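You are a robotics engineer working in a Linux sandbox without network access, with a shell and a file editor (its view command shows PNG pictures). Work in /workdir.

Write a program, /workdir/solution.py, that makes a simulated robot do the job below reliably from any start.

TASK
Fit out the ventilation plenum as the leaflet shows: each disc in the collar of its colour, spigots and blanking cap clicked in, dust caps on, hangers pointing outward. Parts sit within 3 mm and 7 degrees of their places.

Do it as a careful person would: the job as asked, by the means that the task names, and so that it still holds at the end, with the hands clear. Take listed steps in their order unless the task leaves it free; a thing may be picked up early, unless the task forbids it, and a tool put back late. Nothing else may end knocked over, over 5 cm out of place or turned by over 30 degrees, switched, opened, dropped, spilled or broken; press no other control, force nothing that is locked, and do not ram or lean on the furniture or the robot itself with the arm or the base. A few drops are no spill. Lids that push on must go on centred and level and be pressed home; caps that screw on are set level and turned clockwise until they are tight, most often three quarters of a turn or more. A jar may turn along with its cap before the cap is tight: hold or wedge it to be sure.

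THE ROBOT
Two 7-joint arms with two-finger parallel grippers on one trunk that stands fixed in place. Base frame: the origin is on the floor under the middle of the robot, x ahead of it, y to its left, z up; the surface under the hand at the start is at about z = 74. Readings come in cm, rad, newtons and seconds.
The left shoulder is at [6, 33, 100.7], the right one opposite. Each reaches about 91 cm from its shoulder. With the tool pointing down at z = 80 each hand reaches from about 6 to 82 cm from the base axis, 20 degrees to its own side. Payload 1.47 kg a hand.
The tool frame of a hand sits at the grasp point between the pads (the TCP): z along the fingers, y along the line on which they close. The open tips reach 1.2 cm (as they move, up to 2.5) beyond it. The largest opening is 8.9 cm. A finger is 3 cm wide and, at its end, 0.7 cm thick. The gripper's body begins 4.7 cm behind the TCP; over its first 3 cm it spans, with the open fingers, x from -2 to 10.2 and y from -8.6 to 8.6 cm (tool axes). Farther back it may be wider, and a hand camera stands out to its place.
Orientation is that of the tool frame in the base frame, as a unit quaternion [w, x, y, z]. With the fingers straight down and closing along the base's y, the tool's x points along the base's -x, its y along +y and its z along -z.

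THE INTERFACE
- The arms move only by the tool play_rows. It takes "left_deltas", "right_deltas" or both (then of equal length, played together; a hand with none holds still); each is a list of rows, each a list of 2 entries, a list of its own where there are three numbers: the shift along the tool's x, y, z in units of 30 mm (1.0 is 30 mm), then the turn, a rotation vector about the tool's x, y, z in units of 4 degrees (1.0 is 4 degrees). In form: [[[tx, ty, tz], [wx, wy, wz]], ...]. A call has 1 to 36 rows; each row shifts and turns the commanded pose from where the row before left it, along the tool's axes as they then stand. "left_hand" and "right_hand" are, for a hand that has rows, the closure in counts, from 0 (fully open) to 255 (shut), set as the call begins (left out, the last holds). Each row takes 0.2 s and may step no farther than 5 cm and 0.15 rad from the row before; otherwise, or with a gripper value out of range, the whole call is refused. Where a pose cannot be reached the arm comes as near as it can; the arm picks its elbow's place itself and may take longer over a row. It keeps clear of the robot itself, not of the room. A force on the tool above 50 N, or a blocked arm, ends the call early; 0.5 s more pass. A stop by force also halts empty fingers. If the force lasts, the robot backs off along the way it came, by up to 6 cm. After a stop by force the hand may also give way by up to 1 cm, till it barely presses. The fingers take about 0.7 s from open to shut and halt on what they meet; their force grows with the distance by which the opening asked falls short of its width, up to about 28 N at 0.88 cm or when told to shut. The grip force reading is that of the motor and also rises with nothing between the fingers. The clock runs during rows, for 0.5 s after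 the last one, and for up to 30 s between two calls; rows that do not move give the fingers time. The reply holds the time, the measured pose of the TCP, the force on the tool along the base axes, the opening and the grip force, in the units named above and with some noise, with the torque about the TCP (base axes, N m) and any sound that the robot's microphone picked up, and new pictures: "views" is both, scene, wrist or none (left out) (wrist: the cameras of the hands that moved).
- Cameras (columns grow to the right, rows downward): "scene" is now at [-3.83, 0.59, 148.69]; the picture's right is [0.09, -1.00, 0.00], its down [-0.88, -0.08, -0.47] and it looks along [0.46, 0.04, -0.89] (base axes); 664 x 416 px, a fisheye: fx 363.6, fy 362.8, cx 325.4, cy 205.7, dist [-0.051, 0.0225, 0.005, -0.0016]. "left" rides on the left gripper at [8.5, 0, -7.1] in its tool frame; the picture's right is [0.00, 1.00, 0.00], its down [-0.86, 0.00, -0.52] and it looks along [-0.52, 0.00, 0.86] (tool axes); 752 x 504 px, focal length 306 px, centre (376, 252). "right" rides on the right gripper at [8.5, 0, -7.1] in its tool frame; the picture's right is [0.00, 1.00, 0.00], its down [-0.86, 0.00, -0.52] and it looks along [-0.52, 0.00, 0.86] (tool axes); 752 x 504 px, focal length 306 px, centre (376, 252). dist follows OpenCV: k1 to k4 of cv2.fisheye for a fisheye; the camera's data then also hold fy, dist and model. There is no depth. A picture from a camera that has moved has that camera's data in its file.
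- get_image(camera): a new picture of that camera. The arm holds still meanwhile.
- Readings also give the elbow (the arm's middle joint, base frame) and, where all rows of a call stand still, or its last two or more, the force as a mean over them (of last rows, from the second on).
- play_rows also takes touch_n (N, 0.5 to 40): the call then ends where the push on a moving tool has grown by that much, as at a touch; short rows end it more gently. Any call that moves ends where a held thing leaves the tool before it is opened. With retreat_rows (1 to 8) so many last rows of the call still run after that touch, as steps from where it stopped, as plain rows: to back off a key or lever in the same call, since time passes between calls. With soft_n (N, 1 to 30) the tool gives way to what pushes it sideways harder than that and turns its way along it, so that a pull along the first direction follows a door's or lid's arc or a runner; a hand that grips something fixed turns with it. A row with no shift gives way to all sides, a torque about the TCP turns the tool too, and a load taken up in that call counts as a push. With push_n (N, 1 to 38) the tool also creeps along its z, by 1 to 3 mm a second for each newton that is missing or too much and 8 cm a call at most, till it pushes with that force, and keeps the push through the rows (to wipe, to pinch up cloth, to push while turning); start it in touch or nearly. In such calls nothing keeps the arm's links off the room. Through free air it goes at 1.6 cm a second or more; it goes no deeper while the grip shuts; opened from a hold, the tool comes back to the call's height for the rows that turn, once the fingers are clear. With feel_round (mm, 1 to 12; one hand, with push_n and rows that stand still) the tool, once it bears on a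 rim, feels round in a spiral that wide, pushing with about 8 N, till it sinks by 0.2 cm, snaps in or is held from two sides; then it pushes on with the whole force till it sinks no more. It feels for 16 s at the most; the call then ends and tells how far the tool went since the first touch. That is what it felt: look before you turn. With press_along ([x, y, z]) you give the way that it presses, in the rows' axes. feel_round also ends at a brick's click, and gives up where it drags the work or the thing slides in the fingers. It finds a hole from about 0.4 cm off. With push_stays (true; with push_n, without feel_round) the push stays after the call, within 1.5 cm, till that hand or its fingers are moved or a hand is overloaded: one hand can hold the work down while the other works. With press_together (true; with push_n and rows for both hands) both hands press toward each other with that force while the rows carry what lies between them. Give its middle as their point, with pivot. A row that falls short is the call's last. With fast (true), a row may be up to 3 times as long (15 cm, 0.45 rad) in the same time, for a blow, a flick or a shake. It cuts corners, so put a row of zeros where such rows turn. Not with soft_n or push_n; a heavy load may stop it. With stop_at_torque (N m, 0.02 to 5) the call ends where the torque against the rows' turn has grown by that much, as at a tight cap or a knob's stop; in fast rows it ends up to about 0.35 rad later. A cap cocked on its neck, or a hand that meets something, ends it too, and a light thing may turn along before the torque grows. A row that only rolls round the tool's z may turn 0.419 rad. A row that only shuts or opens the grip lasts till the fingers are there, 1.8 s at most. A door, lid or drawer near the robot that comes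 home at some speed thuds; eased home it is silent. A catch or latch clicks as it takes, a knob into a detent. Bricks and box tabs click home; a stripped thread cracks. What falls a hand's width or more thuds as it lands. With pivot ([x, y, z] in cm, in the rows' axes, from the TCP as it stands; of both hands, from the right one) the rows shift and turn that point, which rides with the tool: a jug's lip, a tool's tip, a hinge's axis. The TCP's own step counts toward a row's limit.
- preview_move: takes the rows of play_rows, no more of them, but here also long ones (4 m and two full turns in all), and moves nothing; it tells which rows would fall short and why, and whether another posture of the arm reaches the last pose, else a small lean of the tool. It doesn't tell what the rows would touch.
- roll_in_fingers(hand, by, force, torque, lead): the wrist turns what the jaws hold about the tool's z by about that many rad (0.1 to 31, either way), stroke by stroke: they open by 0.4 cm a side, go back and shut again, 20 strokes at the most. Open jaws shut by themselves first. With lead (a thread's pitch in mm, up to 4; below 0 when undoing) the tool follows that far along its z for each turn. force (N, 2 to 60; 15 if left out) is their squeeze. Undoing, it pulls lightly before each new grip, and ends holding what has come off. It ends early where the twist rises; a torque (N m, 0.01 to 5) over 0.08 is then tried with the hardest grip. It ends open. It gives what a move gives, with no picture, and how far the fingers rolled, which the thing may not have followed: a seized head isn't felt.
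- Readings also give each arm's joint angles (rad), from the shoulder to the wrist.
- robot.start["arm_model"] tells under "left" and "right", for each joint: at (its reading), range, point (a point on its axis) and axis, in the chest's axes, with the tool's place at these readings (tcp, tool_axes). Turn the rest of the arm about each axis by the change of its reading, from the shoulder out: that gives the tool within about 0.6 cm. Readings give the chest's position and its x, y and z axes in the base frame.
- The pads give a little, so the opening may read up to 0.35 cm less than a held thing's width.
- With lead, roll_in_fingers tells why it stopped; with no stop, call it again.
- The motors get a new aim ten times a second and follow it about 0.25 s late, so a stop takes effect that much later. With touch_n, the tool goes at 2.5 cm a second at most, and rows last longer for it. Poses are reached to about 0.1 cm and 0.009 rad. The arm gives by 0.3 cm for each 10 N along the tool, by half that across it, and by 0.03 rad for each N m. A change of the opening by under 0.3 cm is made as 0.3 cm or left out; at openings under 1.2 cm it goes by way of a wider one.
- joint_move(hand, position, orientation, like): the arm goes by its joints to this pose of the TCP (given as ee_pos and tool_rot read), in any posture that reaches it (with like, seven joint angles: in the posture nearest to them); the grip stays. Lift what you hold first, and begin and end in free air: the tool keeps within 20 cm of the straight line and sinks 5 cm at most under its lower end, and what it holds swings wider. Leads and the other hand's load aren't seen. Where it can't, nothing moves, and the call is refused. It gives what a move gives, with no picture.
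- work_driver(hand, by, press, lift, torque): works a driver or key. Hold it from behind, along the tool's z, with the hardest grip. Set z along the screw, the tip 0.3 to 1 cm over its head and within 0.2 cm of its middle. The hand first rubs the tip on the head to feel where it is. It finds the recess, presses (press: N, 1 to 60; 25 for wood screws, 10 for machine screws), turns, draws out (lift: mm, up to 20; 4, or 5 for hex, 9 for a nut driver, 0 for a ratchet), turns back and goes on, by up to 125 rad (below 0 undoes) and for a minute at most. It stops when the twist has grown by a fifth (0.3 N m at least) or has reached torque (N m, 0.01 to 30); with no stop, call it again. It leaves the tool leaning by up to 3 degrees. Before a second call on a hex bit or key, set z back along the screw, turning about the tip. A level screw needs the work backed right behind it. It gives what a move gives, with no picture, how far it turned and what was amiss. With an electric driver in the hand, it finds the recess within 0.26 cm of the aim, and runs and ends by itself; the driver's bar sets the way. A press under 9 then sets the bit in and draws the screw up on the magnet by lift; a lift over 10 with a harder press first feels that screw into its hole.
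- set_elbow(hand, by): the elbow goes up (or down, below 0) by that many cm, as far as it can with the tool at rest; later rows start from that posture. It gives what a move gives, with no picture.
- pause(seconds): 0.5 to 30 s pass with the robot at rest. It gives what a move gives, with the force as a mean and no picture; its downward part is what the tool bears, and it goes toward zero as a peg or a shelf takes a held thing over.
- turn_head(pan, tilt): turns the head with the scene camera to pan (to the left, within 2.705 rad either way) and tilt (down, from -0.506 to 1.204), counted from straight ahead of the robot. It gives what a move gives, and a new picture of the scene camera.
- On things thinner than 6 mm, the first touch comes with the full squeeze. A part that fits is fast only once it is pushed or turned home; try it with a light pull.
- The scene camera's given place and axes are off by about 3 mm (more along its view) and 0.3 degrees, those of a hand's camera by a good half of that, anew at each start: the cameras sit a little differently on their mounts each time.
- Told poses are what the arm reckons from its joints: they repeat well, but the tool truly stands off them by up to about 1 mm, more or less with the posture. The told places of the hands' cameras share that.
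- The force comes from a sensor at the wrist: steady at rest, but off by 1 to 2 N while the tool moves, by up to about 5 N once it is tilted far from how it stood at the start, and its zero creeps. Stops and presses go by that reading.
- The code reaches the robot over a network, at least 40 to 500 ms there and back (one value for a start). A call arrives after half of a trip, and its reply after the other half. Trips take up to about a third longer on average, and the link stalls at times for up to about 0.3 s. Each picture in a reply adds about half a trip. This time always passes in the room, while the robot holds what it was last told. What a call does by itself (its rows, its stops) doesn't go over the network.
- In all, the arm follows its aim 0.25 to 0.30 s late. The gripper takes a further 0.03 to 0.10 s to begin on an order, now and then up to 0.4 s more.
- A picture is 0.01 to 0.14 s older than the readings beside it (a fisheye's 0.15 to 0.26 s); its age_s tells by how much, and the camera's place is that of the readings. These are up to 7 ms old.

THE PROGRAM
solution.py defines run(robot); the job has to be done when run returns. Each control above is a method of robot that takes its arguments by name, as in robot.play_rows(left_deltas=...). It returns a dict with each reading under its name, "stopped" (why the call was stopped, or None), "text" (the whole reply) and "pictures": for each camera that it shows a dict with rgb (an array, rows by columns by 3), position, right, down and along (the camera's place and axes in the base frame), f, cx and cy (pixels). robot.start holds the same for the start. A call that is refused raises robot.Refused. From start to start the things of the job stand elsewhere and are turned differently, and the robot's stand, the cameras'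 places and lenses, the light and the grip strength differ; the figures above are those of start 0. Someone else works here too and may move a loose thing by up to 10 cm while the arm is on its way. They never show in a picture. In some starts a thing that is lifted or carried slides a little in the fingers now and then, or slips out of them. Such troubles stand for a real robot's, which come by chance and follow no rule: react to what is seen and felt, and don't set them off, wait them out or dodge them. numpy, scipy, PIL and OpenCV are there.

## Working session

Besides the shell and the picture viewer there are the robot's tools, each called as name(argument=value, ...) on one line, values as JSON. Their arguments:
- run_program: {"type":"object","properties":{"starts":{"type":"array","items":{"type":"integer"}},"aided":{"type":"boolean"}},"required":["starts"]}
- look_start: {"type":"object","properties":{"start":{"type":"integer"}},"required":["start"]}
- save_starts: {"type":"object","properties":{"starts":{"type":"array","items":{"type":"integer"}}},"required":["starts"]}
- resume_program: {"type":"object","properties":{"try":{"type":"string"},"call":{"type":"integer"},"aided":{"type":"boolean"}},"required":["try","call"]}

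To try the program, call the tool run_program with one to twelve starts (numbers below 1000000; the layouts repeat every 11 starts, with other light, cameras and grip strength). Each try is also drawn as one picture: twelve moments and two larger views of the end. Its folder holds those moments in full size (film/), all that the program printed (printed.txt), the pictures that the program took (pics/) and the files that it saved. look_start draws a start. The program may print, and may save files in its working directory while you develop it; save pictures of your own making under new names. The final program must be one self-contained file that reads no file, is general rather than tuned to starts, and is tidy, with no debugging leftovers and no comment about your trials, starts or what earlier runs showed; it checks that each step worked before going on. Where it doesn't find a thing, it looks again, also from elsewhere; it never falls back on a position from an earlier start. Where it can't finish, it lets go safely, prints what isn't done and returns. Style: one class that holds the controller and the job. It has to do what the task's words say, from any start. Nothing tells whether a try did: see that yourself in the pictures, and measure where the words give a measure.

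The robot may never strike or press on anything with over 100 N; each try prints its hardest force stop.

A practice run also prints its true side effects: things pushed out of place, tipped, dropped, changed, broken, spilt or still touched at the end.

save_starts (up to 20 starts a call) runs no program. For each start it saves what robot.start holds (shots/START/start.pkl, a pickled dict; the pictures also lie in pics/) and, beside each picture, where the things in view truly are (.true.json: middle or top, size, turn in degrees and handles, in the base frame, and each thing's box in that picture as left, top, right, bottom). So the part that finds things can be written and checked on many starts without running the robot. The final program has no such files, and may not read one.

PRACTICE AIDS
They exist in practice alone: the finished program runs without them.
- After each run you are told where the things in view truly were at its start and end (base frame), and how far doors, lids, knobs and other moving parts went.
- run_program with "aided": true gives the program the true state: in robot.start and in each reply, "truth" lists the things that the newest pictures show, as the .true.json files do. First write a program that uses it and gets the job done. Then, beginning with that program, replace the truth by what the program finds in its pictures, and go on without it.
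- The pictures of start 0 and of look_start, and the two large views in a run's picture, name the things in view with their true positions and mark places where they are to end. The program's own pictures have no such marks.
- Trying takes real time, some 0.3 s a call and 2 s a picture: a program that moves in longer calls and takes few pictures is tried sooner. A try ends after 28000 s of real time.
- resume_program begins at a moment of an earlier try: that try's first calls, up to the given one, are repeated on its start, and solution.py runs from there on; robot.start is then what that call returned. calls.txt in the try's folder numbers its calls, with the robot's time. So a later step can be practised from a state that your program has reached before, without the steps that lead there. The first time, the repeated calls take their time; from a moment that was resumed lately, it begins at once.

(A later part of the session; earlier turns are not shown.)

```bash
cd /workdir && sed -n 1,330p src/50_job.py
```

```text
# ---------------------------------------------------------------- the job

STILL = [[0, 0, 0], [0, 0, 0]]
CLEARANCE, SWING_CLEARANCE = 2.0, 3.5  # room under the hand at rest, and on long moves, in which the arm lags
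TALLEST_PART = 5.5
MARGINS = ((0.3, np.inf), (0.6, 1.5), (1.2, 0.5))  # room beside the hand, and the cost of not having it
SIGHTED = 0.42  # the share of a thing's outline that has to show


def easiest(plans):
    return min(plans, key=lambda plan: plan.cost)


def new_part(name, colour, T):
    return Record(name=name, colour=colour, kind=KINDS[name], body=KINDS[name].bodies[colour], pose=T,
                  weighed=False)


class PlenumJob:
    """The controller and the job. A move that fails raises RuntimeError; the job then looks again and goes on."""

    def __init__(self, robot):
        self.robot, self.state, self.setbacks = robot, dict(robot.start), (RuntimeError, robot.Refused)
        self.arms = {hand: arm_model(robot.start, hand) for hand in SIDES}
        self.mounts = {hand: np.eye(4) for hand in SIDES}
        self.hand, self.held = "left", None
        self.plenum, self.bench, self.bench_levels = None, None, {}
        self.fixtures, self.parts, self.seats = [], [], []
        self.doubt = None  # a place that needs a new look before the job goes on
        self.tried = []  # tool poses that have been tried; others are preferred next time
        self.viewpoints = itertools.cycle((0, 35, -35))

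    # ------------------------------------------------------------ moving

    def call(self, control, **arguments):
        reply = getattr(self.robot, control)(**arguments)
        self.state.update(reply)
        return reply

    def reading(self, name, hand=None):
        return self.state[f"{hand or self.hand}_{name}"]

    def tool(self, hand=None):
        return from_quaternion(self.reading("ee_pos", hand), self.reading("tool_rot", hand))

    def holds(self, grip):
        return abs(self.reading("grip_width") - grip.width) < 0.4

    def play(self, rows, opening=None, **options):
        """Play rows with the working hand; gives why they were stopped, if they were."""
        if opening is not None:
            options[self.hand + "_hand"] = int(np.clip(round((FULL_OPENING - opening) / 0.035), 0, 255))
        for first in range(0, len(rows), 36):
            reply = self.call("play_rows", **{self.hand + "_deltas": rows[first:first + 36]}, **options)
            if self.held and not self.holds(self.held.grip):
                self.held, self.doubt = None, apply(self.tool() @ self.held.in_hand, self.held.part.body.middle)
                raise RuntimeError("the part left the fingers")
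            if self.held and re.search(r"^heard.*(snap|click)", reply["text"], re.MULTILINE):
                self.held.clicked = True
            if reply["stopped"]:
                return reply["stopped"]
        return None

    def follow(self, ways, opening=None):
        """Go along some ways through free air, more slowly with a part in the hand."""
        arm, pace = self.arms[self.hand], 0.6 if self.held else 1.0
        stops = [T for way in ways for T in eased(way, pace)]
        rows = rows_along([self.tool(), *within_reach(arm, np.array(stops))]) if stops else [STILL]
        stopped = self.play(rows, opening, fast=True)
        if stopped:
            raise RuntimeError(stopped)

    def rise(self, height):
        self.follow([way_between(self.tool(), lifted(self.tool(), height))])

    def safe_levels(self, tools, opening, clearance):
        """The heights at which these poses keep the hand, and what it holds, clear of everything."""
        narrow, wide = sorted((self.reading("grip_width"), opening or self.reading("grip_width")))
        points = hand_points(math.floor(narrow), math.ceil(wide))
        if self.held:
            points = np.vstack([points, apply(self.held.in_hand, self.held.part.body.corners)])
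        floor = np.float32(BENCH_HEIGHT + (TALLEST_PART if self.fixtures else LEAFLET_TOP))
        heights = widened(height_map(self.things(), floor), clearance)
        return tools[:, 2, 3] + clearance - headroom(heights, tools, points)

    def raised(self, tools, opening=None):
        """These poses, each raised as far as it needs to be clear of everything."""
        tools = np.array(tools)
        tools[:, 2, 3] = np.maximum(tools[:, 2, 3], self.safe_levels(tools, opening, CLEARANCE))
        return tools

    def travel(self, goal, opening=None):
        """Go straight up, across over all that stands between, and straight down to the goal."""
        start, arm = self.tool(), self.arms[self.hand]
        roll = postures(arm, goal[None])[0][0, 6] - self.reading("joint angles")[6]
        way = way_between(start, goal, roll * arm.roll_sense)
        clearance = SWING_CLEARANCE if gap(start, goal) > 5 or turn_between(start, goal) > 20 else CLEARANCE
        way = arched(way, self.safe_levels(way, opening, clearance))
        way = arched(way, self.safe_levels(within_reach(arm, way), opening, clearance))
        if opening and way[0, 2, 3] > start[2, 3] + 1:
            self.rise(way[0, 2, 3] - start[2, 3])
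        self.follow([way_between(self.tool(), way[0]), way, way_between(way[-1], goal)], opening)

    def lower(self, goal, force):
        """Go slowly down to the goal, ending at a touch; gives how far above it the tool ended."""
        start = self.tool()
        if gap(start, goal) > 2 or turn_between(start, goal) > 10:
            raise RuntimeError("the arm falls short")
        way = way_between(start, goal, count=2 + int(np.linalg.norm((goal - start)[:3, 3]) / 0.45))
        self.play(rows_along(way), touch_n=force)
        return self.tool()[2, 3] - goal[2, 3]

    def push(self, force, rows=(STILL,) * 6, **options):
        """Push straight down."""
        self.play(list(rows), push_n=force, press_along=(-self.tool()[2, :3]).tolist(), **options)

    def set_opening(self, opening):
        self.play([STILL], opening)

    def park(self):
        """Take the working hand up and aside, with its elbow up again."""
        goal = pose((31, 38 * SIDES[self.hand], 111)) @ spin("z", 180) @ DOWN
        self.travel(goal)
        if abs(self.reading("joint angles")[2]) > 0.3:
            self.call("joint_move", hand=self.hand, position=goal[:3, 3].tolist(), orientation=quaternion_of(goal),
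                      like=postures(self.arms[self.hand], goal[None])[0][0].tolist())

    def use(self, hand):
        """Make a hand the working one."""
        if hand != self.hand or abs(self.reading("joint angles")[2]) > 0.7:
            self.park()
        self.hand = hand

    # ------------------------------------------------------------ looking

    def things(self):
        return self.fixtures + self.parts + [seat.part for seat in self.seats if seat.part]

    def besides(self, part):
        return [thing for thing in self.things() if thing is not part]

    def view_from(self, picture, hand):
        view = develop(picture, hand, self.tool(hand), self.reading("grip_width", hand), self.mounts[hand])
        if hand in self.bench_levels:
            sort_colours(view, self.bench_levels[hand])
        return view

    def look(self):
        return self.view_from(self.call("get_image", camera=self.hand)["pictures"][self.hand], self.hand)

    def look_at(self, point, turn=0, distance=44):
        """Views of a point, one or none, from above and facing the shoulder, or turned so far from that."""
        arm = self.arms[self.hand]
        inward = arm.points[0] - point
        heading = pose(point) @ spin("z", math.degrees(math.atan2(inward[1], inward[0])) + turn)
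        back = DOWN @ pose(-CAMERA) @ spin("y", -CAMERA_SLANT) @ pose(-distance * UP) @ spin("y", CAMERA_SLANT)
        tools = self.raised([heading @ spin("y", CAMERA_SLANT - slant) @ back
                             for slant in (16, 28, 5, 40, -5, -15, -25)], FULL_OPENING)
        reachable = tools[np.isfinite(self.reach_costs(self.hand, tools))]
        if not len(reachable):
            return []
        self.travel(reachable[0], FULL_OPENING)
        return [self.look()]

    def views_around(self, point):
        """Views of a point from three sides, other ones each time."""
        turn = next(self.viewpoints)
        return [view for aside in (-70, 0, 70) for view in self.look_at(point, turn + aside, 36)]

    def find_workplace(self):
        """Find the plenum, set the cameras right by it, and map the bench with all that is on it."""
        views = [self.view_from(self.robot.start["pictures"][hand], hand) for hand in SIDES]
        self.hand = "right"
        self.park()
        for turn in (0, 60, -60):
            for hand, side in SIDES.items():
                self.use(hand)
                views += [view for x in (70, 50, 28) for view in self.look_at((x, 12 * side, BENCH_HEIGHT), turn)]
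                self.bench_levels[hand] = bench_level([view for view in views if view.hand == hand])
            for view in views:
                sort_colours(view, self.bench_levels[view.hand])
            T = find_plenum(views)
            if T is not None:
                break
        else:
            raise RuntimeError("the plenum is not in sight")
        for hand in reversed(SIDES):
            self.use(hand)
            views += self.look_at(apply(T, (0, 0, LID)), 80 * SIDES[hand], 34)
            views += [view for x in (12, -16) for view in self.look_at(apply(T, (x, 42 * SIDES[hand], 0)))]
        T, self.mounts = calibrate(views, T, self.mounts)
        self.plenum, self.bench = Record(body=PLENUM, pose=T), find_bench(views, T)
        leaflet = find_leaflet(views, self.bench, self.plenum)
        self.fixtures = [self.plenum] + ([] if leaflet is None else [Record(body=LEAFLET_ROOM, pose=leaflet)])
        self.fixtures += [Record(body=RACK, pose=rack) for rack, support in find_things(
            views, RACK_KIND, "wood", grown(self.bench, -3), T[2, 3], self.fixtures)[:1] if support > 0.25]
        self.list_seats(collar_colours(views, T))
        self.take_stock(views, self.bench)
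        if len(self.parts) < len(self.seats):
            self.search_bench()

    def list_seats(self, colours):
        def add(name, colour, place, heading):
            T = self.plenum.pose @ pose((*place, KINDS[name].seat)) @ spin("z", heading)
            self.seats.append(Record(name=name, colour=colour, pose=T, part=None))
        for side in SIDES.values():
            add("hanger", "grey", (0, 13.85 * side), 90 * side)
        for place, colour in zip(COLLARS, colours):
            stack = {"disc": colour, "spigot": "grey", "dust cap": "red"}
            for name, shade in ({"blanking cap": "black"} if colour == "black" else stack).items():
                add(name, shade, place, 90)

    def missing(self, name, colour):
        """How many parts of a sort are still needed beyond those that are known."""
        def count(items):
            return sum((item.name, item.colour) == (name, colour) for item in items)
        return count(seat for seat in self.seats if not seat.part) - count(self.parts)

    def take_stock(self, views, area):
        """Find anew the loose parts in an area; the grey ones last, as they are the hardest to tell."""
        self.parts = [part for part in self.parts if not lookup(area, cells_of(middle_of(part)))]
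        area = grown(area, 4) & grown(self.bench, -1)
        for name in ("disc", "dust cap", "spigot", "blanking cap", "hanger"):
            kind = KINDS[name]
            for colour, body in kind.bodies.items():
                if not self.missing(name, colour):
                    continue
                for T, support in find_things(views, kind, colour, area, self.plenum.pose[2, 3], self.things()):
                    apart = all(np.linalg.norm(middle_of(part) - apply(T, body.middle)) > 3 for part in self.parts)
                    if apart and self.missing(name, colour) and support > (SIGHTED if colour == "grey" else 0.3):
                        self.parts.append(new_part(name, colour, T))

    def look_around(self, seats):
        """Take stock around the place in doubt; a part that has fallen into one of these seats counts as loose."""
        point, self.doubt = np.r_[self.doubt[:2], BENCH_HEIGHT], None
        if point[1] * SIDES[self.hand] < -15:
            self.use("left" if point[1] > 0 else "right")
        views = self.views_around(point)
        if len(views) < 2:
            return
        self.take_stock(views, around(point, 16))
        for seat in seats:
            part = new_part(seat.name, seat.colour, seat.pose)
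            if self.missing(part.name, part.colour) and gap(seat.pose, pose(point)) < 16:
                part.pose = best_match(views, part.body, seat.pose, seat.pose, grid([0], [0], span(90, 10)),
                                       grid([0], [0], np.arange(0, part.kind.entry + 0.5, 0.2)), self.things())
                part.pose, support = fit(views, part.body, part.pose, (0.3, 0.3, 0.3, 3, 3, 3), self.things())
                if support > SIGHTED and coloured(views, part, self.things()) > 0.5:
                    self.parts.append(part)

    def search_bench(self):
        """Look over the whole bench and take stock."""
        views, turn = [], 2 * next(self.viewpoints)
        for hand in sorted(SIDES, key=lambda hand: hand != self.hand):
            self.use(hand)
            for x, y in ((-18, 14), (14, 14), (14, 42), (-18, 42)):
                views += self.look_at(apply(self.plenum.pose, (x, y * SIDES[hand], 0)), turn * SIDES[hand], 40)
        self.take_stock(views, self.bench)

    # ------------------------------------------------------------ planning

    def reach_costs(self, hand, tools):
        across = -SIDES[hand] * tools[:, 1, 3]
        return strain(self.arms[hand], tools) + np.where(across < 30, (across - 10).clip(min=0) / 12, np.inf)

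    def site(self, T, part=None, seat=None, things=None):
        """A pose for a part, with height maps of what stands around it; walls may stand beyond the bench."""
        ground = np.where(grown(self.bench, 4), self.plenum.pose[2, 3], 200).astype(np.float32)
        ground[:, :self.bench.any(0).argmax()] = BENCH_HEIGHT
        heights = height_map(things or self.besides(part), ground, T)
        return Record(pose=T, part=part, seat=seat, maps=[widened(heights, margin) for margin, _ in MARGINS], costs={})

    def efforts(self, site, hand, grip):
        """The cost of each of a grip's tool poses at a site; infinite where the hand has no room or no reach."""
        tools = (site.pose @ grip.tools).reshape(-1, 4, 4)
        if id(grip) not in site.costs:
            costs, points = np.where(tools[:, 2, 2] < -0.2, 0, np.inf), hand_points(grip.width, grip.opening)
            for heights, (_, cost) in zip(site.maps, MARGINS):
                left = np.isfinite(costs)
                costs[left] += np.where(headroom(heights, tools[left], points) < 0.12, cost, 0)
            for tool in self.tried:
                costs += 3 * (np.linalg.norm(tools - tool, axis=(1, 2)) < 1.5)
            site.costs[id(grip)] = costs
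        if (hand, id(grip)) not in site.costs:
            costs = site.costs[id(grip)].copy()
            for height in (0, 8):
                left = np.isfinite(costs)
                if left.any():
                    costs[left] += self.reach_costs(hand, lifted(tools[left], height)) / 2
            site.costs[hand, id(grip)] = costs.reshape(grip.tools.shape[:2])
        return site.costs[hand, id(grip)]

    def route(self, source, target, grips, hands=SIDES):
        """The easiest hand and grasp for taking a part from one site to another."""
        best = Record(cost=np.inf)
        for hand, grip in itertools.product(hands, grips):
            turning = np.linalg.norm((source.pose @ grip.tools - self.tool(hand))[..., :3, :3], axis=(2, 3))
            taking = self.efforts(source, hand, grip) + 0.3 * turning
            if np.isinf(taking).all():
                continue
            leaving = self.efforts(target, hand, grip)
            costs = taking.min(1) + leaving.min(1) + grip.costs + 0.4 * (hand != self.hand)
            choice = costs.argmin()
            if costs[choice] < best.cost:
                taken, left = (grip.tools[choice, each[choice].argmin()] for each in (taking, leaving))
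                best = Record(cost=costs[choice], hand=hand, grip=grip, grasp=taken, source=source, target=target,
                              goal=target.pose @ left @ inverse(taken))
        return best

    def free_spots(self):
        """Places with room for a part, the handiest for both hands first."""
        taken = (height_map(self.things(), np.float32(0)) > 0) | ~self.bench
        room = cv2.distanceTransform((~taken).astype(np.uint8), cv2.DIST_L2, 3) * CELL
        spots = grid(np.arange(28, 70), np.arange(-45, 46), [self.plenum.pose[2, 3]])
        spots = spots[lookup(room, cells_of(spots)) > 5.5]
        merit = 3 * lookup(room, cells_of(spots)).clip(max=9) - np.hypot(spots[:, 0] - 44, spots[:, 1] / 1.5)
        spots = spots[np.argsort(-merit)]
        while len(spots):
            yield spots[0]
            spots = spots[np.linalg.norm(spots - spots[0], axis=1) > 6]

    def detour(self, source, targets):
        """The easiest way to set a part down on the bench so that a hand can take it on to one of the targets."""
        kind, best = source.part.kind, Record(cost=np.inf)
        maps = self.site(np.eye(4), source.part).maps
        for tried, spot in enumerate(self.free_spots()):
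            if tried >= (3 if best.cost < np.inf else 10):
                break
```

```bash
cd /workdir && sed -n 330,620p src/50_job.py; cat dbg.py
```

```text
                break
            for rest in kind.lays:
                stop = Record(pose=pose(spot) @ rest, seat=None, maps=maps, costs={})
                onward = min(self.route(stop, target, kind.grips[:1]).cost for target in targets)
                if onward < best.cost:
                    plan = self.route(source, stop, kind.grips)
                    plan.cost += onward
                    best = easiest([best, plan])
        return best

    def way_out(self, source):
        """The easiest drag that takes a hanger to where the fingers have room for it."""
        part, best = source.part, Record(cost=np.inf)
        flat = laid_flat(part.kind, part.body, part.pose, self.plenum.pose[2, 3])
        pivot = pose(apply(flat, HANGER_BEND))
        drags = grid(span(14, 2), span(14, 2), span(60, 20))
        drags = drags[np.linalg.norm(drags[:, :2], axis=1) > 2.5]
        lengths = 7 + np.linalg.norm(drags / (5, 5, 40), axis=1)
        least = min((self.efforts(source, hand, STRADDLE)[:, 0] + STRADDLE.costs).min() for hand in SIDES)
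        for length, (x, y, turn) in zip(np.sort(lengths), drags[lengths.argsort()]):
            if least + length + 0.5 >= best.cost:
                break
            way = way_between(pivot, pivot @ pose((x, y, 0)) @ spin("z", turn), count=13) @ inverse(pivot) @ flat
            outlines = apply(way, part.body.edges[:, 0])
            overlaps = (lookup(source.maps[0], cells_of(outlines)) > outlines[..., 2] + 0.1).sum(1)
            if overlaps[-1] or overlaps.max() > overlaps[0] + 2:
                continue
            stops = [Record(pose=T, maps=source.maps, costs={}) for T in way[3::3]]
            for hand in SIDES:
                costs = self.efforts(source, hand, STRADDLE)[:, 0]
                for stop in stops:
                    if np.isfinite(costs).any():
                        costs = np.maximum(costs, self.efforts(stop, hand, STRADDLE)[:, 0])
                costs = costs + STRADDLE.costs + length
                if costs.min() < best.cost:
                    costs += 2 * min(self.efforts(stops[-1], taker, part.kind.grips[1]).min() for taker in SIDES)
                if costs.min() < best.cost:
                    best = Record(cost=costs.min(), hand=hand, grip=STRADDLE, grasp=STRADDLE.tools[costs.argmin(), 0],
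                                  source=source, moves=way @ inverse(flat))
        return best

    def open_seats(self, part):
        return [seat for seat in self.seats if not seat.part and (seat.name, seat.colour) == (part.name, part.colour)]

    def way_round(self, source):
        """The easiest move on the bench that brings a part nearer to being fitted."""
        targets = [self.site(seat.pose, seat=seat) for seat in self.open_seats(source.part)]
        plan = self.detour(source, targets)
        return easiest([plan, self.way_out(source)]) if plan.cost > 8 and source.part.name == "hanger" else plan

    def hemmed_in(self, part):
        """Whether the fingers will be short of room for a part when the plenum is built up as far as its step."""
        before = list(KINDS)[:list(KINDS).index(part.name)]
        things = self.fixtures + [other for other in self.parts if other is not part and other.name not in before]
        things += [new_part(seat.name, seat.colour, seat.pose) for seat in self.seats
                   if seat.name in before + [part.name]]
        source = self.site(part.pose, part, things=things)
        return all(self.efforts(source, hand, grip).min() > 2 for grip in part.kind.grips for hand in SIDES)

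    def freeing(self, part):
        """A move on the bench that helps to get at a part: its own if there is one, else that of a neighbour."""
        def distance(other):
            return np.linalg.norm(middle_of(other) - middle_of(part))
        plans = (self.way_round(self.site(other.pose, other))
                 for other in sorted(self.parts, key=distance) if distance(other) < 13)
        return next((plan for plan in plans if plan.cost < np.inf), Record(cost=np.inf))

    def plan(self, seats):
        """The next move: first any part is freed that would be hard to get at later, then the easiest goes on."""
        for part in self.parts:
            plan = self.freeing(part) if not part.weighed and self.hemmed_in(part) else Record(cost=np.inf)
            if plan.cost < np.inf:
                return plan
            part.weighed = True
        targets = [self.site(seat.pose, seat=seat) for seat in seats]
        sources = [self.site(part.pose, part) for part in self.parts if part.name == seats[0].name]
        plans = [[self.route(source, target, source.part.kind.grips[:source.part.colour == target.seat.colour])
                  for target in targets] for source in sources]
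        pairing = min(itertools.permutations(range(len(targets)), len(sources)),
                      key=lambda order: sum(min(row[i].cost, 20) for row, i in zip(plans, order)))
        best = easiest(row[i] for row, i in zip(plans, pairing))
        for source in sources:
            if best.cost > 6:
                best = easiest([best, self.way_round(source) if best.cost < np.inf else self.freeing(source.part)])
        if best.cost == np.inf:
            self.doubt = middle_of(sources[0].part)
            raise RuntimeError("there is no way to take the part")
        return best

    # ------------------------------------------------------------ handling parts

    def locate(self, part):
        """Measure a loose part from close by."""
        views, others = [self.look()], self.besides(part)
        T = best_match(views, part.body, part.pose, pose(middle_of(part)), grid([0], [0], span(30, 5)),
                       grid(span(0.6, 0.1), span(0.6, 0.1), [0]), others)
        part.pose, support = settle(views, part.kind, part.body, T, self.plenum.pose[2, 3], others)
        if support < SIGHTED:
            raise RuntimeError("the part is not where it was")

    def approach(self, plan):
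        """Bring the plan's hand over its part, and measure that."""
        part = plan.source.part
        self.use(plan.hand)
        self.doubt = middle_of(part)
        stand_off = lifted(part.pose @ plan.grasp @ pose(-4 * UP), 6)
        self.travel(self.raised([stand_off], plan.grip.opening)[0], plan.grip.opening)
        self.locate(part)

    def reach_down(self, tool, beyond, force, tolerance):
        """Lower the fingers to a pose, or to a touch up to so far beyond it."""
        self.travel(lifted(tool, 5))
        if self.lower(lifted(tool, -beyond), force) - beyond > tolerance:
            raise RuntimeError("something is in the fingers' way")

    def drag(self, plan):
        """Press the fingertips on a hanger and slide it over the bench."""
        self.approach(plan)
        self.reach_down(plan.source.part.pose @ plan.grasp, 1, 3, 1)
        self.push(5, [STILL] * 2 + rows_along(plan.moves @ self.tool()))
        self.doubt = apply(plan.moves[-1], self.doubt)
        self.rise(8)

    def pick(self, plan):
        """Take the plan's part; gives the pose in which it is to be left."""
        part = plan.source.part
        self.approach(plan)
        plan = self.route(self.site(part.pose, part), plan.target, [plan.grip], [plan.hand])
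        if plan.cost == np.inf:
            raise RuntimeError("there is no room for the fingers")
        self.reach_down(part.pose @ plan.grasp, 0, 6, 0.35)
        self.set_opening(0)
        if not self.holds(plan.grip):
            self.set_opening(plan.grip.opening)
            raise RuntimeError("the fingers missed the part")
        in_hand = pose((inverse(self.tool()) @ part.pose)[:3, 3] * (1, 0, 1), inverse(plan.grasp)[:3, :3])
        self.parts = [other for other in self.parts if other is not part]
        self.held, self.doubt = Record(part=part, grip=plan.grip, in_hand=in_hand, clicked=False), None
        return plan.goal

    def measure_held(self, view, caution):
        """See how the part sits in the fingers; it may have slid. One view tells little of its distance."""
        body, sight = self.held.part.body, view.tool @ pose(1.5 * UP) @ spin("y", -CAMERA_SLANT - 3)
        T = best_match([view], body, view.tool @ self.held.in_hand, sight, grid([0], span(12, 3), [0]),
                       grid(span(1.2, 0.1), [0], span(0.9, 0.3)), caution=caution)
        T, support = fit([view], body, T, (0.2, 0.01, 1 / caution ** 2, 0.1, 0.3, 0.3), frame=sight)
        if support > 0.33:
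            self.held.in_hand = inverse(view.tool) @ T

    def let_go(self, T):
        """Open the fingers and rise; gives the part, which is left at this pose."""
        held, self.held = self.held, None
        held.part.pose, self.doubt = T, apply(T, held.part.body.middle)
        self.set_opening(held.grip.opening)
        self.rise(10)
        return held.part

    def set_down(self, goal):
        """Put the held part on the bench; the place that it came from is known to be free."""
        tool = goal @ inverse(self.held.in_hand)
        self.travel(lifted(tool, 4))
        if self.lower(lifted(tool, -1), 4) > 2 and goal is not self.held.part.pose:
            self.doubt = goal[:3, 3]
            raise RuntimeError("something lies where the part was to go")
        doubt = self.doubt
        self.parts.append(self.let_go(goal))
        self.doubt = doubt

    def line_up(self, goal, caution):
        """Hold the part over its seat and measure both; gives the tool's pose for the part to be home."""
        held = self.held
        self.travel(self.raised([lifted(goal, held.part.kind.entry + 4) @ inverse(held.in_hand)])[0])
        view = self.look()
        self.measure_held(view, caution)
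        others = self.besides(self.plenum) + [Record(body=held.part.body, pose=view.tool @ held.in_hand)]
        plenum, _ = fit([view], PLENUM, self.plenum.pose, (0.05, 0.05, 0.005, 0, 0, 0.1), others, goal,
                        (3, 3, 2, 2, 1.5))
        return plenum @ inverse(self.plenum.pose) @ goal @ inverse(held.in_hand)

    def enter(self, home):
        """Lower the part into the mouth of its seat, feeling for it if need be; gives whether it went in."""
        entry = self.held.part.kind.entry

        def height():
            return self.tool()[2, 3] - home[2, 3]
        self.travel(lifted(home, entry + 2.2))
        for force in (4, 8):
            if self.lower(lifted(home, -0.3), force) < 0.7:
                break
        if height() > entry - 0.5:
            self.push(10, feel_round=5)
            self.lower(lifted(self.tool(), -0.3 - height()), 6)
        return height() < entry - 0.5

    def press_home(self):
        """Push the held part home; one that should click and doesn't is pushed harder, then tried with a light pull."""
        held = self.held
        self.push(held.part.kind.push)
        if held.part.kind.clicks and not held.clicked:
            self.lower(lifted(self.tool(), -1.5), 36)
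        if held.part.kind.clicks and not held.clicked:
            pull = way_between(self.tool(), lifted(self.tool(), 0.6), count=13)
            return bool(self.play(rows_along(pull), touch_n=4))
        return True

    def insert(self, seat, goal):
        """Fit the held part in its seat, and check that it is there."""
        origin = self.held.part.pose
        inside = np.linalg.norm((origin - goal)[:3, 3]) < 0.6 and tilt_of(origin) < 4
        if not (inside and self.press_home()) and not any(
                self.enter(self.line_up(goal, caution)) and self.press_home() for caution in (10, 3, 10)):
            raise RuntimeError("the part does not go home")
        part = self.let_go(goal)
        if not self.sits(part, [self.look()]) and not self.sits(part, self.views_around(middle_of(part))):
            raise RuntimeError("the part is not in its seat")
        seat.part, self.doubt = part, None

    def sits(self, part, views):
        """Whether the views show a part at its place."""
        T, support = fit(views, part.body, part.pose, (0.1, 0.1, 0.1, 0.5, 0.5, 3), self.things())
        moved = np.linalg.norm((T - part.pose)[:3, 3])
        return support > 0.35 and moved < 0.4 and coloured(views, part, self.things()) > 0.5

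    # ------------------------------------------------------------ the steps

    def carry_out(self, plan):
        try:
            if plan.grip is STRADDLE:
                self.drag(plan)
            elif plan.target.seat:
                self.insert(plan.target.seat, self.pick(plan))
            else:
                self.set_down(self.pick(plan))
        finally:
            self.tried.append(plan.source.pose @ plan.grasp)

    def do_step(self, name):
        """Fill all seats of a kind."""
        searches = 0
        for _ in range(30):
            seats = [seat for seat in self.seats if seat.name == name and not seat.part]
            if not seats:
                return
            try:
                if self.held:
                    self.set_down(self.held.part.pose)
                elif self.doubt is not None:
                    self.look_around(seats)
                elif any(part.name == name for part in self.parts):
                    self.carry_out(self.plan(seats))
                elif searches < 4:
                    searches += 1
                    self.search_bench()
                else:
                    raise LookupError(f"a {name} is nowhere to be seen")
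            except self.setbacks as setback:
                print(f"{name}: {setback}")
        raise LookupError(f"no way was found to fit a {name}")

    def withdraw(self):
        """Put back what the hand still holds, and take the hand clear."""
        try:
            if self.held:
                self.set_down(self.held.part.pose)
            self.park()
        except self.setbacks as setback:
            print(f"withdrawing: {setback}")

    def run(self):
        try:
            self.find_workplace()
            for name in KINDS:
                self.do_step(name)
            print("The plenum is fitted out.")
        except (LookupError, *self.setbacks) as reason:
            left = [f"{seat.colour} {seat.name}" for seat in self.seats if not seat.part]
            print(f"Not finished, as {reason}. Not fitted: {', '.join(left) or 'all parts'}.")
        self.withdraw()


def run(robot):
    PlenumJob(robot).run()


# ======== development only
import pickle, time, os, traceback, resource
np.set_printoptions(precision=2, suppress=True, linewidth=200)
RESUME = None
def yaw_of(T): return math.degrees(math.atan2(T[1, 0], T[0, 0]))
def fmt(T): return f"({T[0,3]:.2f},{T[1,3]:.2f},{T[2,3]:.2f} y{yaw_of(T):.0f} t{tilt_of(T):.1f})"
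def brief(x):
    if isinstance(x, np.ndarray): return fmt(x) if x.shape == (4, 4) else str(np.round(x, 2)) if x.size < 8 else f'arr{x.shape}'
    if isinstance(x, Record):
        if hasattr(x, 'moves'): return f'drag({x.cost:.1f} {x.hand} {fmt(x.source.pose)} -> {fmt(x.moves[-1] @ x.source.pose)})'
        if hasattr(x, 'cost'): return f"plan({x.cost:.1f}" + (f" {x.hand} {x.source.part.colour} {x.source.part.name} {fmt(x.source.pose)} -> {fmt(x.goal)} {'seat' if x.target.seat else 'VIA'} w{x.grip.width} lean {180-tilt_of(x.source.pose@x.grasp):.0f})" if hasattr(x, 'hand') else ')')
        if hasattr(x, 'name'): return f"{x.colour} {x.name} {fmt(x.pose)}"
        return 'rec'
    if isinstance(x, (list, tuple)): return f'[{len(x)}]'
    if isinstance(x, float): return f'{x:.2f}'
    return str(x)[:60]
_fit = fit
LOG = open('log.txt', 'w', buffering=1)
def fit(views, body, T, slack, *a, **k):
    Q, s = _fit(views, body, T, slack, *a, **k)
    if JOB.stack and JOB.stack[-1] not in ('take_stock', 'find_workplace'): JOB.log(f'fit {fmt(T)} -> {fmt(Q)} sup {s:.2f}')
    return Q, s
class Debug(PlenumJob):
    n, stack, truth = 0, [], None
    def log(self, s): LOG.write(f"{self.n:4d} {self.state['time_s']:6.1f} {' ' * len(self.stack)}{s}\n")
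    def call(self, control, **arguments):
        opts = ' '.join(f'{k}={brief(v)}' for k, v in arguments.items() if k not in ('fast', 'press_along', 'orientation', 'like', 'hand', 'position'))
        try: r = super().call(control, **arguments)
        except self.robot.Refused as x:
            self.log(f'. {control} {opts} REFUSED {x}'); raise
        self.n += 1
        extra = ' | '.join(l[:150] for l in r['text'].splitlines() if l.startswith(('heard', 'stopped', 'the ', 'row ')) or 'short' in l)
        if 'truth' in r and control == 'get_image': self.truth = r['truth']
        if control == 'get_image':
            pickle.dump(dict(n=self.n, hand=self.hand, tool=self.tool(), opening=self.reading('grip_width'), mounts=self.mounts, levels=self.bench_levels, truth=r.get('truth'), stack=list(self.stack),
                             pic={k: v for k, v in r['pictures'][arguments['camera']].items() if k != 'rgb'}, plenum=self.plenum and self.plenum.pose,
                             held=self.held and (self.held.part.name, self.held.in_hand), things=[(getattr(t, 'name', None), t.pose) for t in self.things()]), META); META.flush()
        self.log(f". {control[:4]} {opts.replace('_deltas','')} > {self.hand[0]} {self.tool()[:3,3]} F{self.reading('contact_force')} w{self.reading('grip_width')}" + (f" q{np.round(self.reading('joint angles'),1)} e{np.round(self.reading('elbow'))}" if arguments.get('fast') else '') + f" {extra}")
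        return r
    def true_of(self, name, T):
        body = list(KINDS[name].bodies.values())[0]; mid = body.middle if name != 'hanger' else np.array([1.5, 0, 4.25]); c = apply(T, mid)
        ts = [t for t in self.truth or [] if name in t['name']]
        if not ts: return ''
        t = min(ts, key=lambda t: np.linalg.norm(c - t['centre'])); per = KINDS[name].period
        return f"TRUE err {c - t['centre']} yaw {(yaw_of(T) - t['yaw'] + per / 2) % per - per / 2:.1f} tilt {tilt_of(T):.1f}/{t['tilt']}"
    def after(self, m, a, out):
        if m == 'locate': self.log(self.true_of(a[0].name, a[0].pose))
        if m == 'measure_held': self.log(f'in_hand {self.held.in_hand[:3,3]} ' + self.true_of(self.held.part.name, a[0].tool @ self.held.in_hand))
        if m == 'sits': self.log(self.true_of(a[0].name, a[0].pose) + f' col {coloured(a[1], a[0], self.things()):.2f}')
        if m == 'take_stock': self.log(f'parts {len(self.parts)} ' + '; '.join(brief(p) for p in self.parts if lookup(a[1], cells_of(middle_of(p)))))
        if m == 'find_workplace': self.log('fixtures ' + ' '.join(fmt(f.pose) for f in self.fixtures))
        if m in ('find_workplace', 'insert', 'set_down', 'look_around'):
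            def strip(p): return p and Record(name=p.name, colour=p.colour, pose=p.pose)
            pickle.dump(dict(n=self.n, arms=self.arms, mounts=self.mounts, hand=self.hand, bench=np.packbits(self.bench), levels=self.bench_levels, fixtures=self.fixtures, parts=[strip(p) for p in self.parts],
                             seats=[Record(**{**vars(s), 'part': strip(s.part)}) for s in self.seats]), open(f'state_{self.n}.pkl', 'wb'))
    def find_workplace(self):
        if not RESUME: return super().find_workplace()
        D = pickle.load(open(RESUME, 'rb'))
        def dress(p): return p and new_part(p.name, p.colour, p.pose)
        self.n, self.arms, self.mounts, self.hand, self.bench_levels, self.fixtures = (D[k] for k in ('n', 'arms', 'mounts', 'hand', 'levels', 'fixtures'))
        self.bench = np.unpackbits(D['bench']).reshape(MAP_SIZE) > 0; self.fixtures = [Record(body=b, pose=f.pose) for b, f in zip((PLENUM, LEAFLET_ROOM, RACK), self.fixtures)]; self.plenum = self.fixtures[0]; self.parts = [dress(p) for p in D['parts']]; self.seats = D['seats']
        for s in self.seats: s.part = dress(s.part)
def wrap(m):
    f = getattr(Debug, m)
    def g(self, *a, **k):
        if m == 'measure_held': self.log('prior ' + self.true_of(self.held.part.name, a[0].tool @ self.held.in_hand).replace('TRUE', 'SLIDE'))
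        self.log(f"{m}({', '.join(map(brief, a))})"); self.stack.append(m); t0 = time.process_time()
        try: out = f(self, *a, **k)
        except Exception as x:
            self.stack.pop(); self.log(f'!! {m}: {x!r}'); raise
        self.stack.pop(); dt = time.process_time() - t0
        if out is not None and not isinstance(out, list) or dt > 3: self.log(f'= {m}: {brief(out)} cpu {dt:.1f}')
        self.after(m, a, out)
        return out
    setattr(Debug, m, g)
for m in '''park find_workplace take_stock look_around search_bench plan locate pick measure_held let_go set_down line_up enter press_home insert sits do_step
 drag recover inspect review reseat free_hand'''.split():
    if hasattr(Debug, m): wrap(m)
def run(robot):
    global JOB, META
    META = open('meta.pkl', 'wb'); JOB = Debug(robot)
    try: JOB.run()
    except Exception: print(traceback.format_exc()[-1500:])
    print('t', JOB.state['time_s'], 'calls', JOB.n, 'cpu', round(time.process_time()), 'MB', resource.getrusage(0).ru_maxrss // 1024)
```

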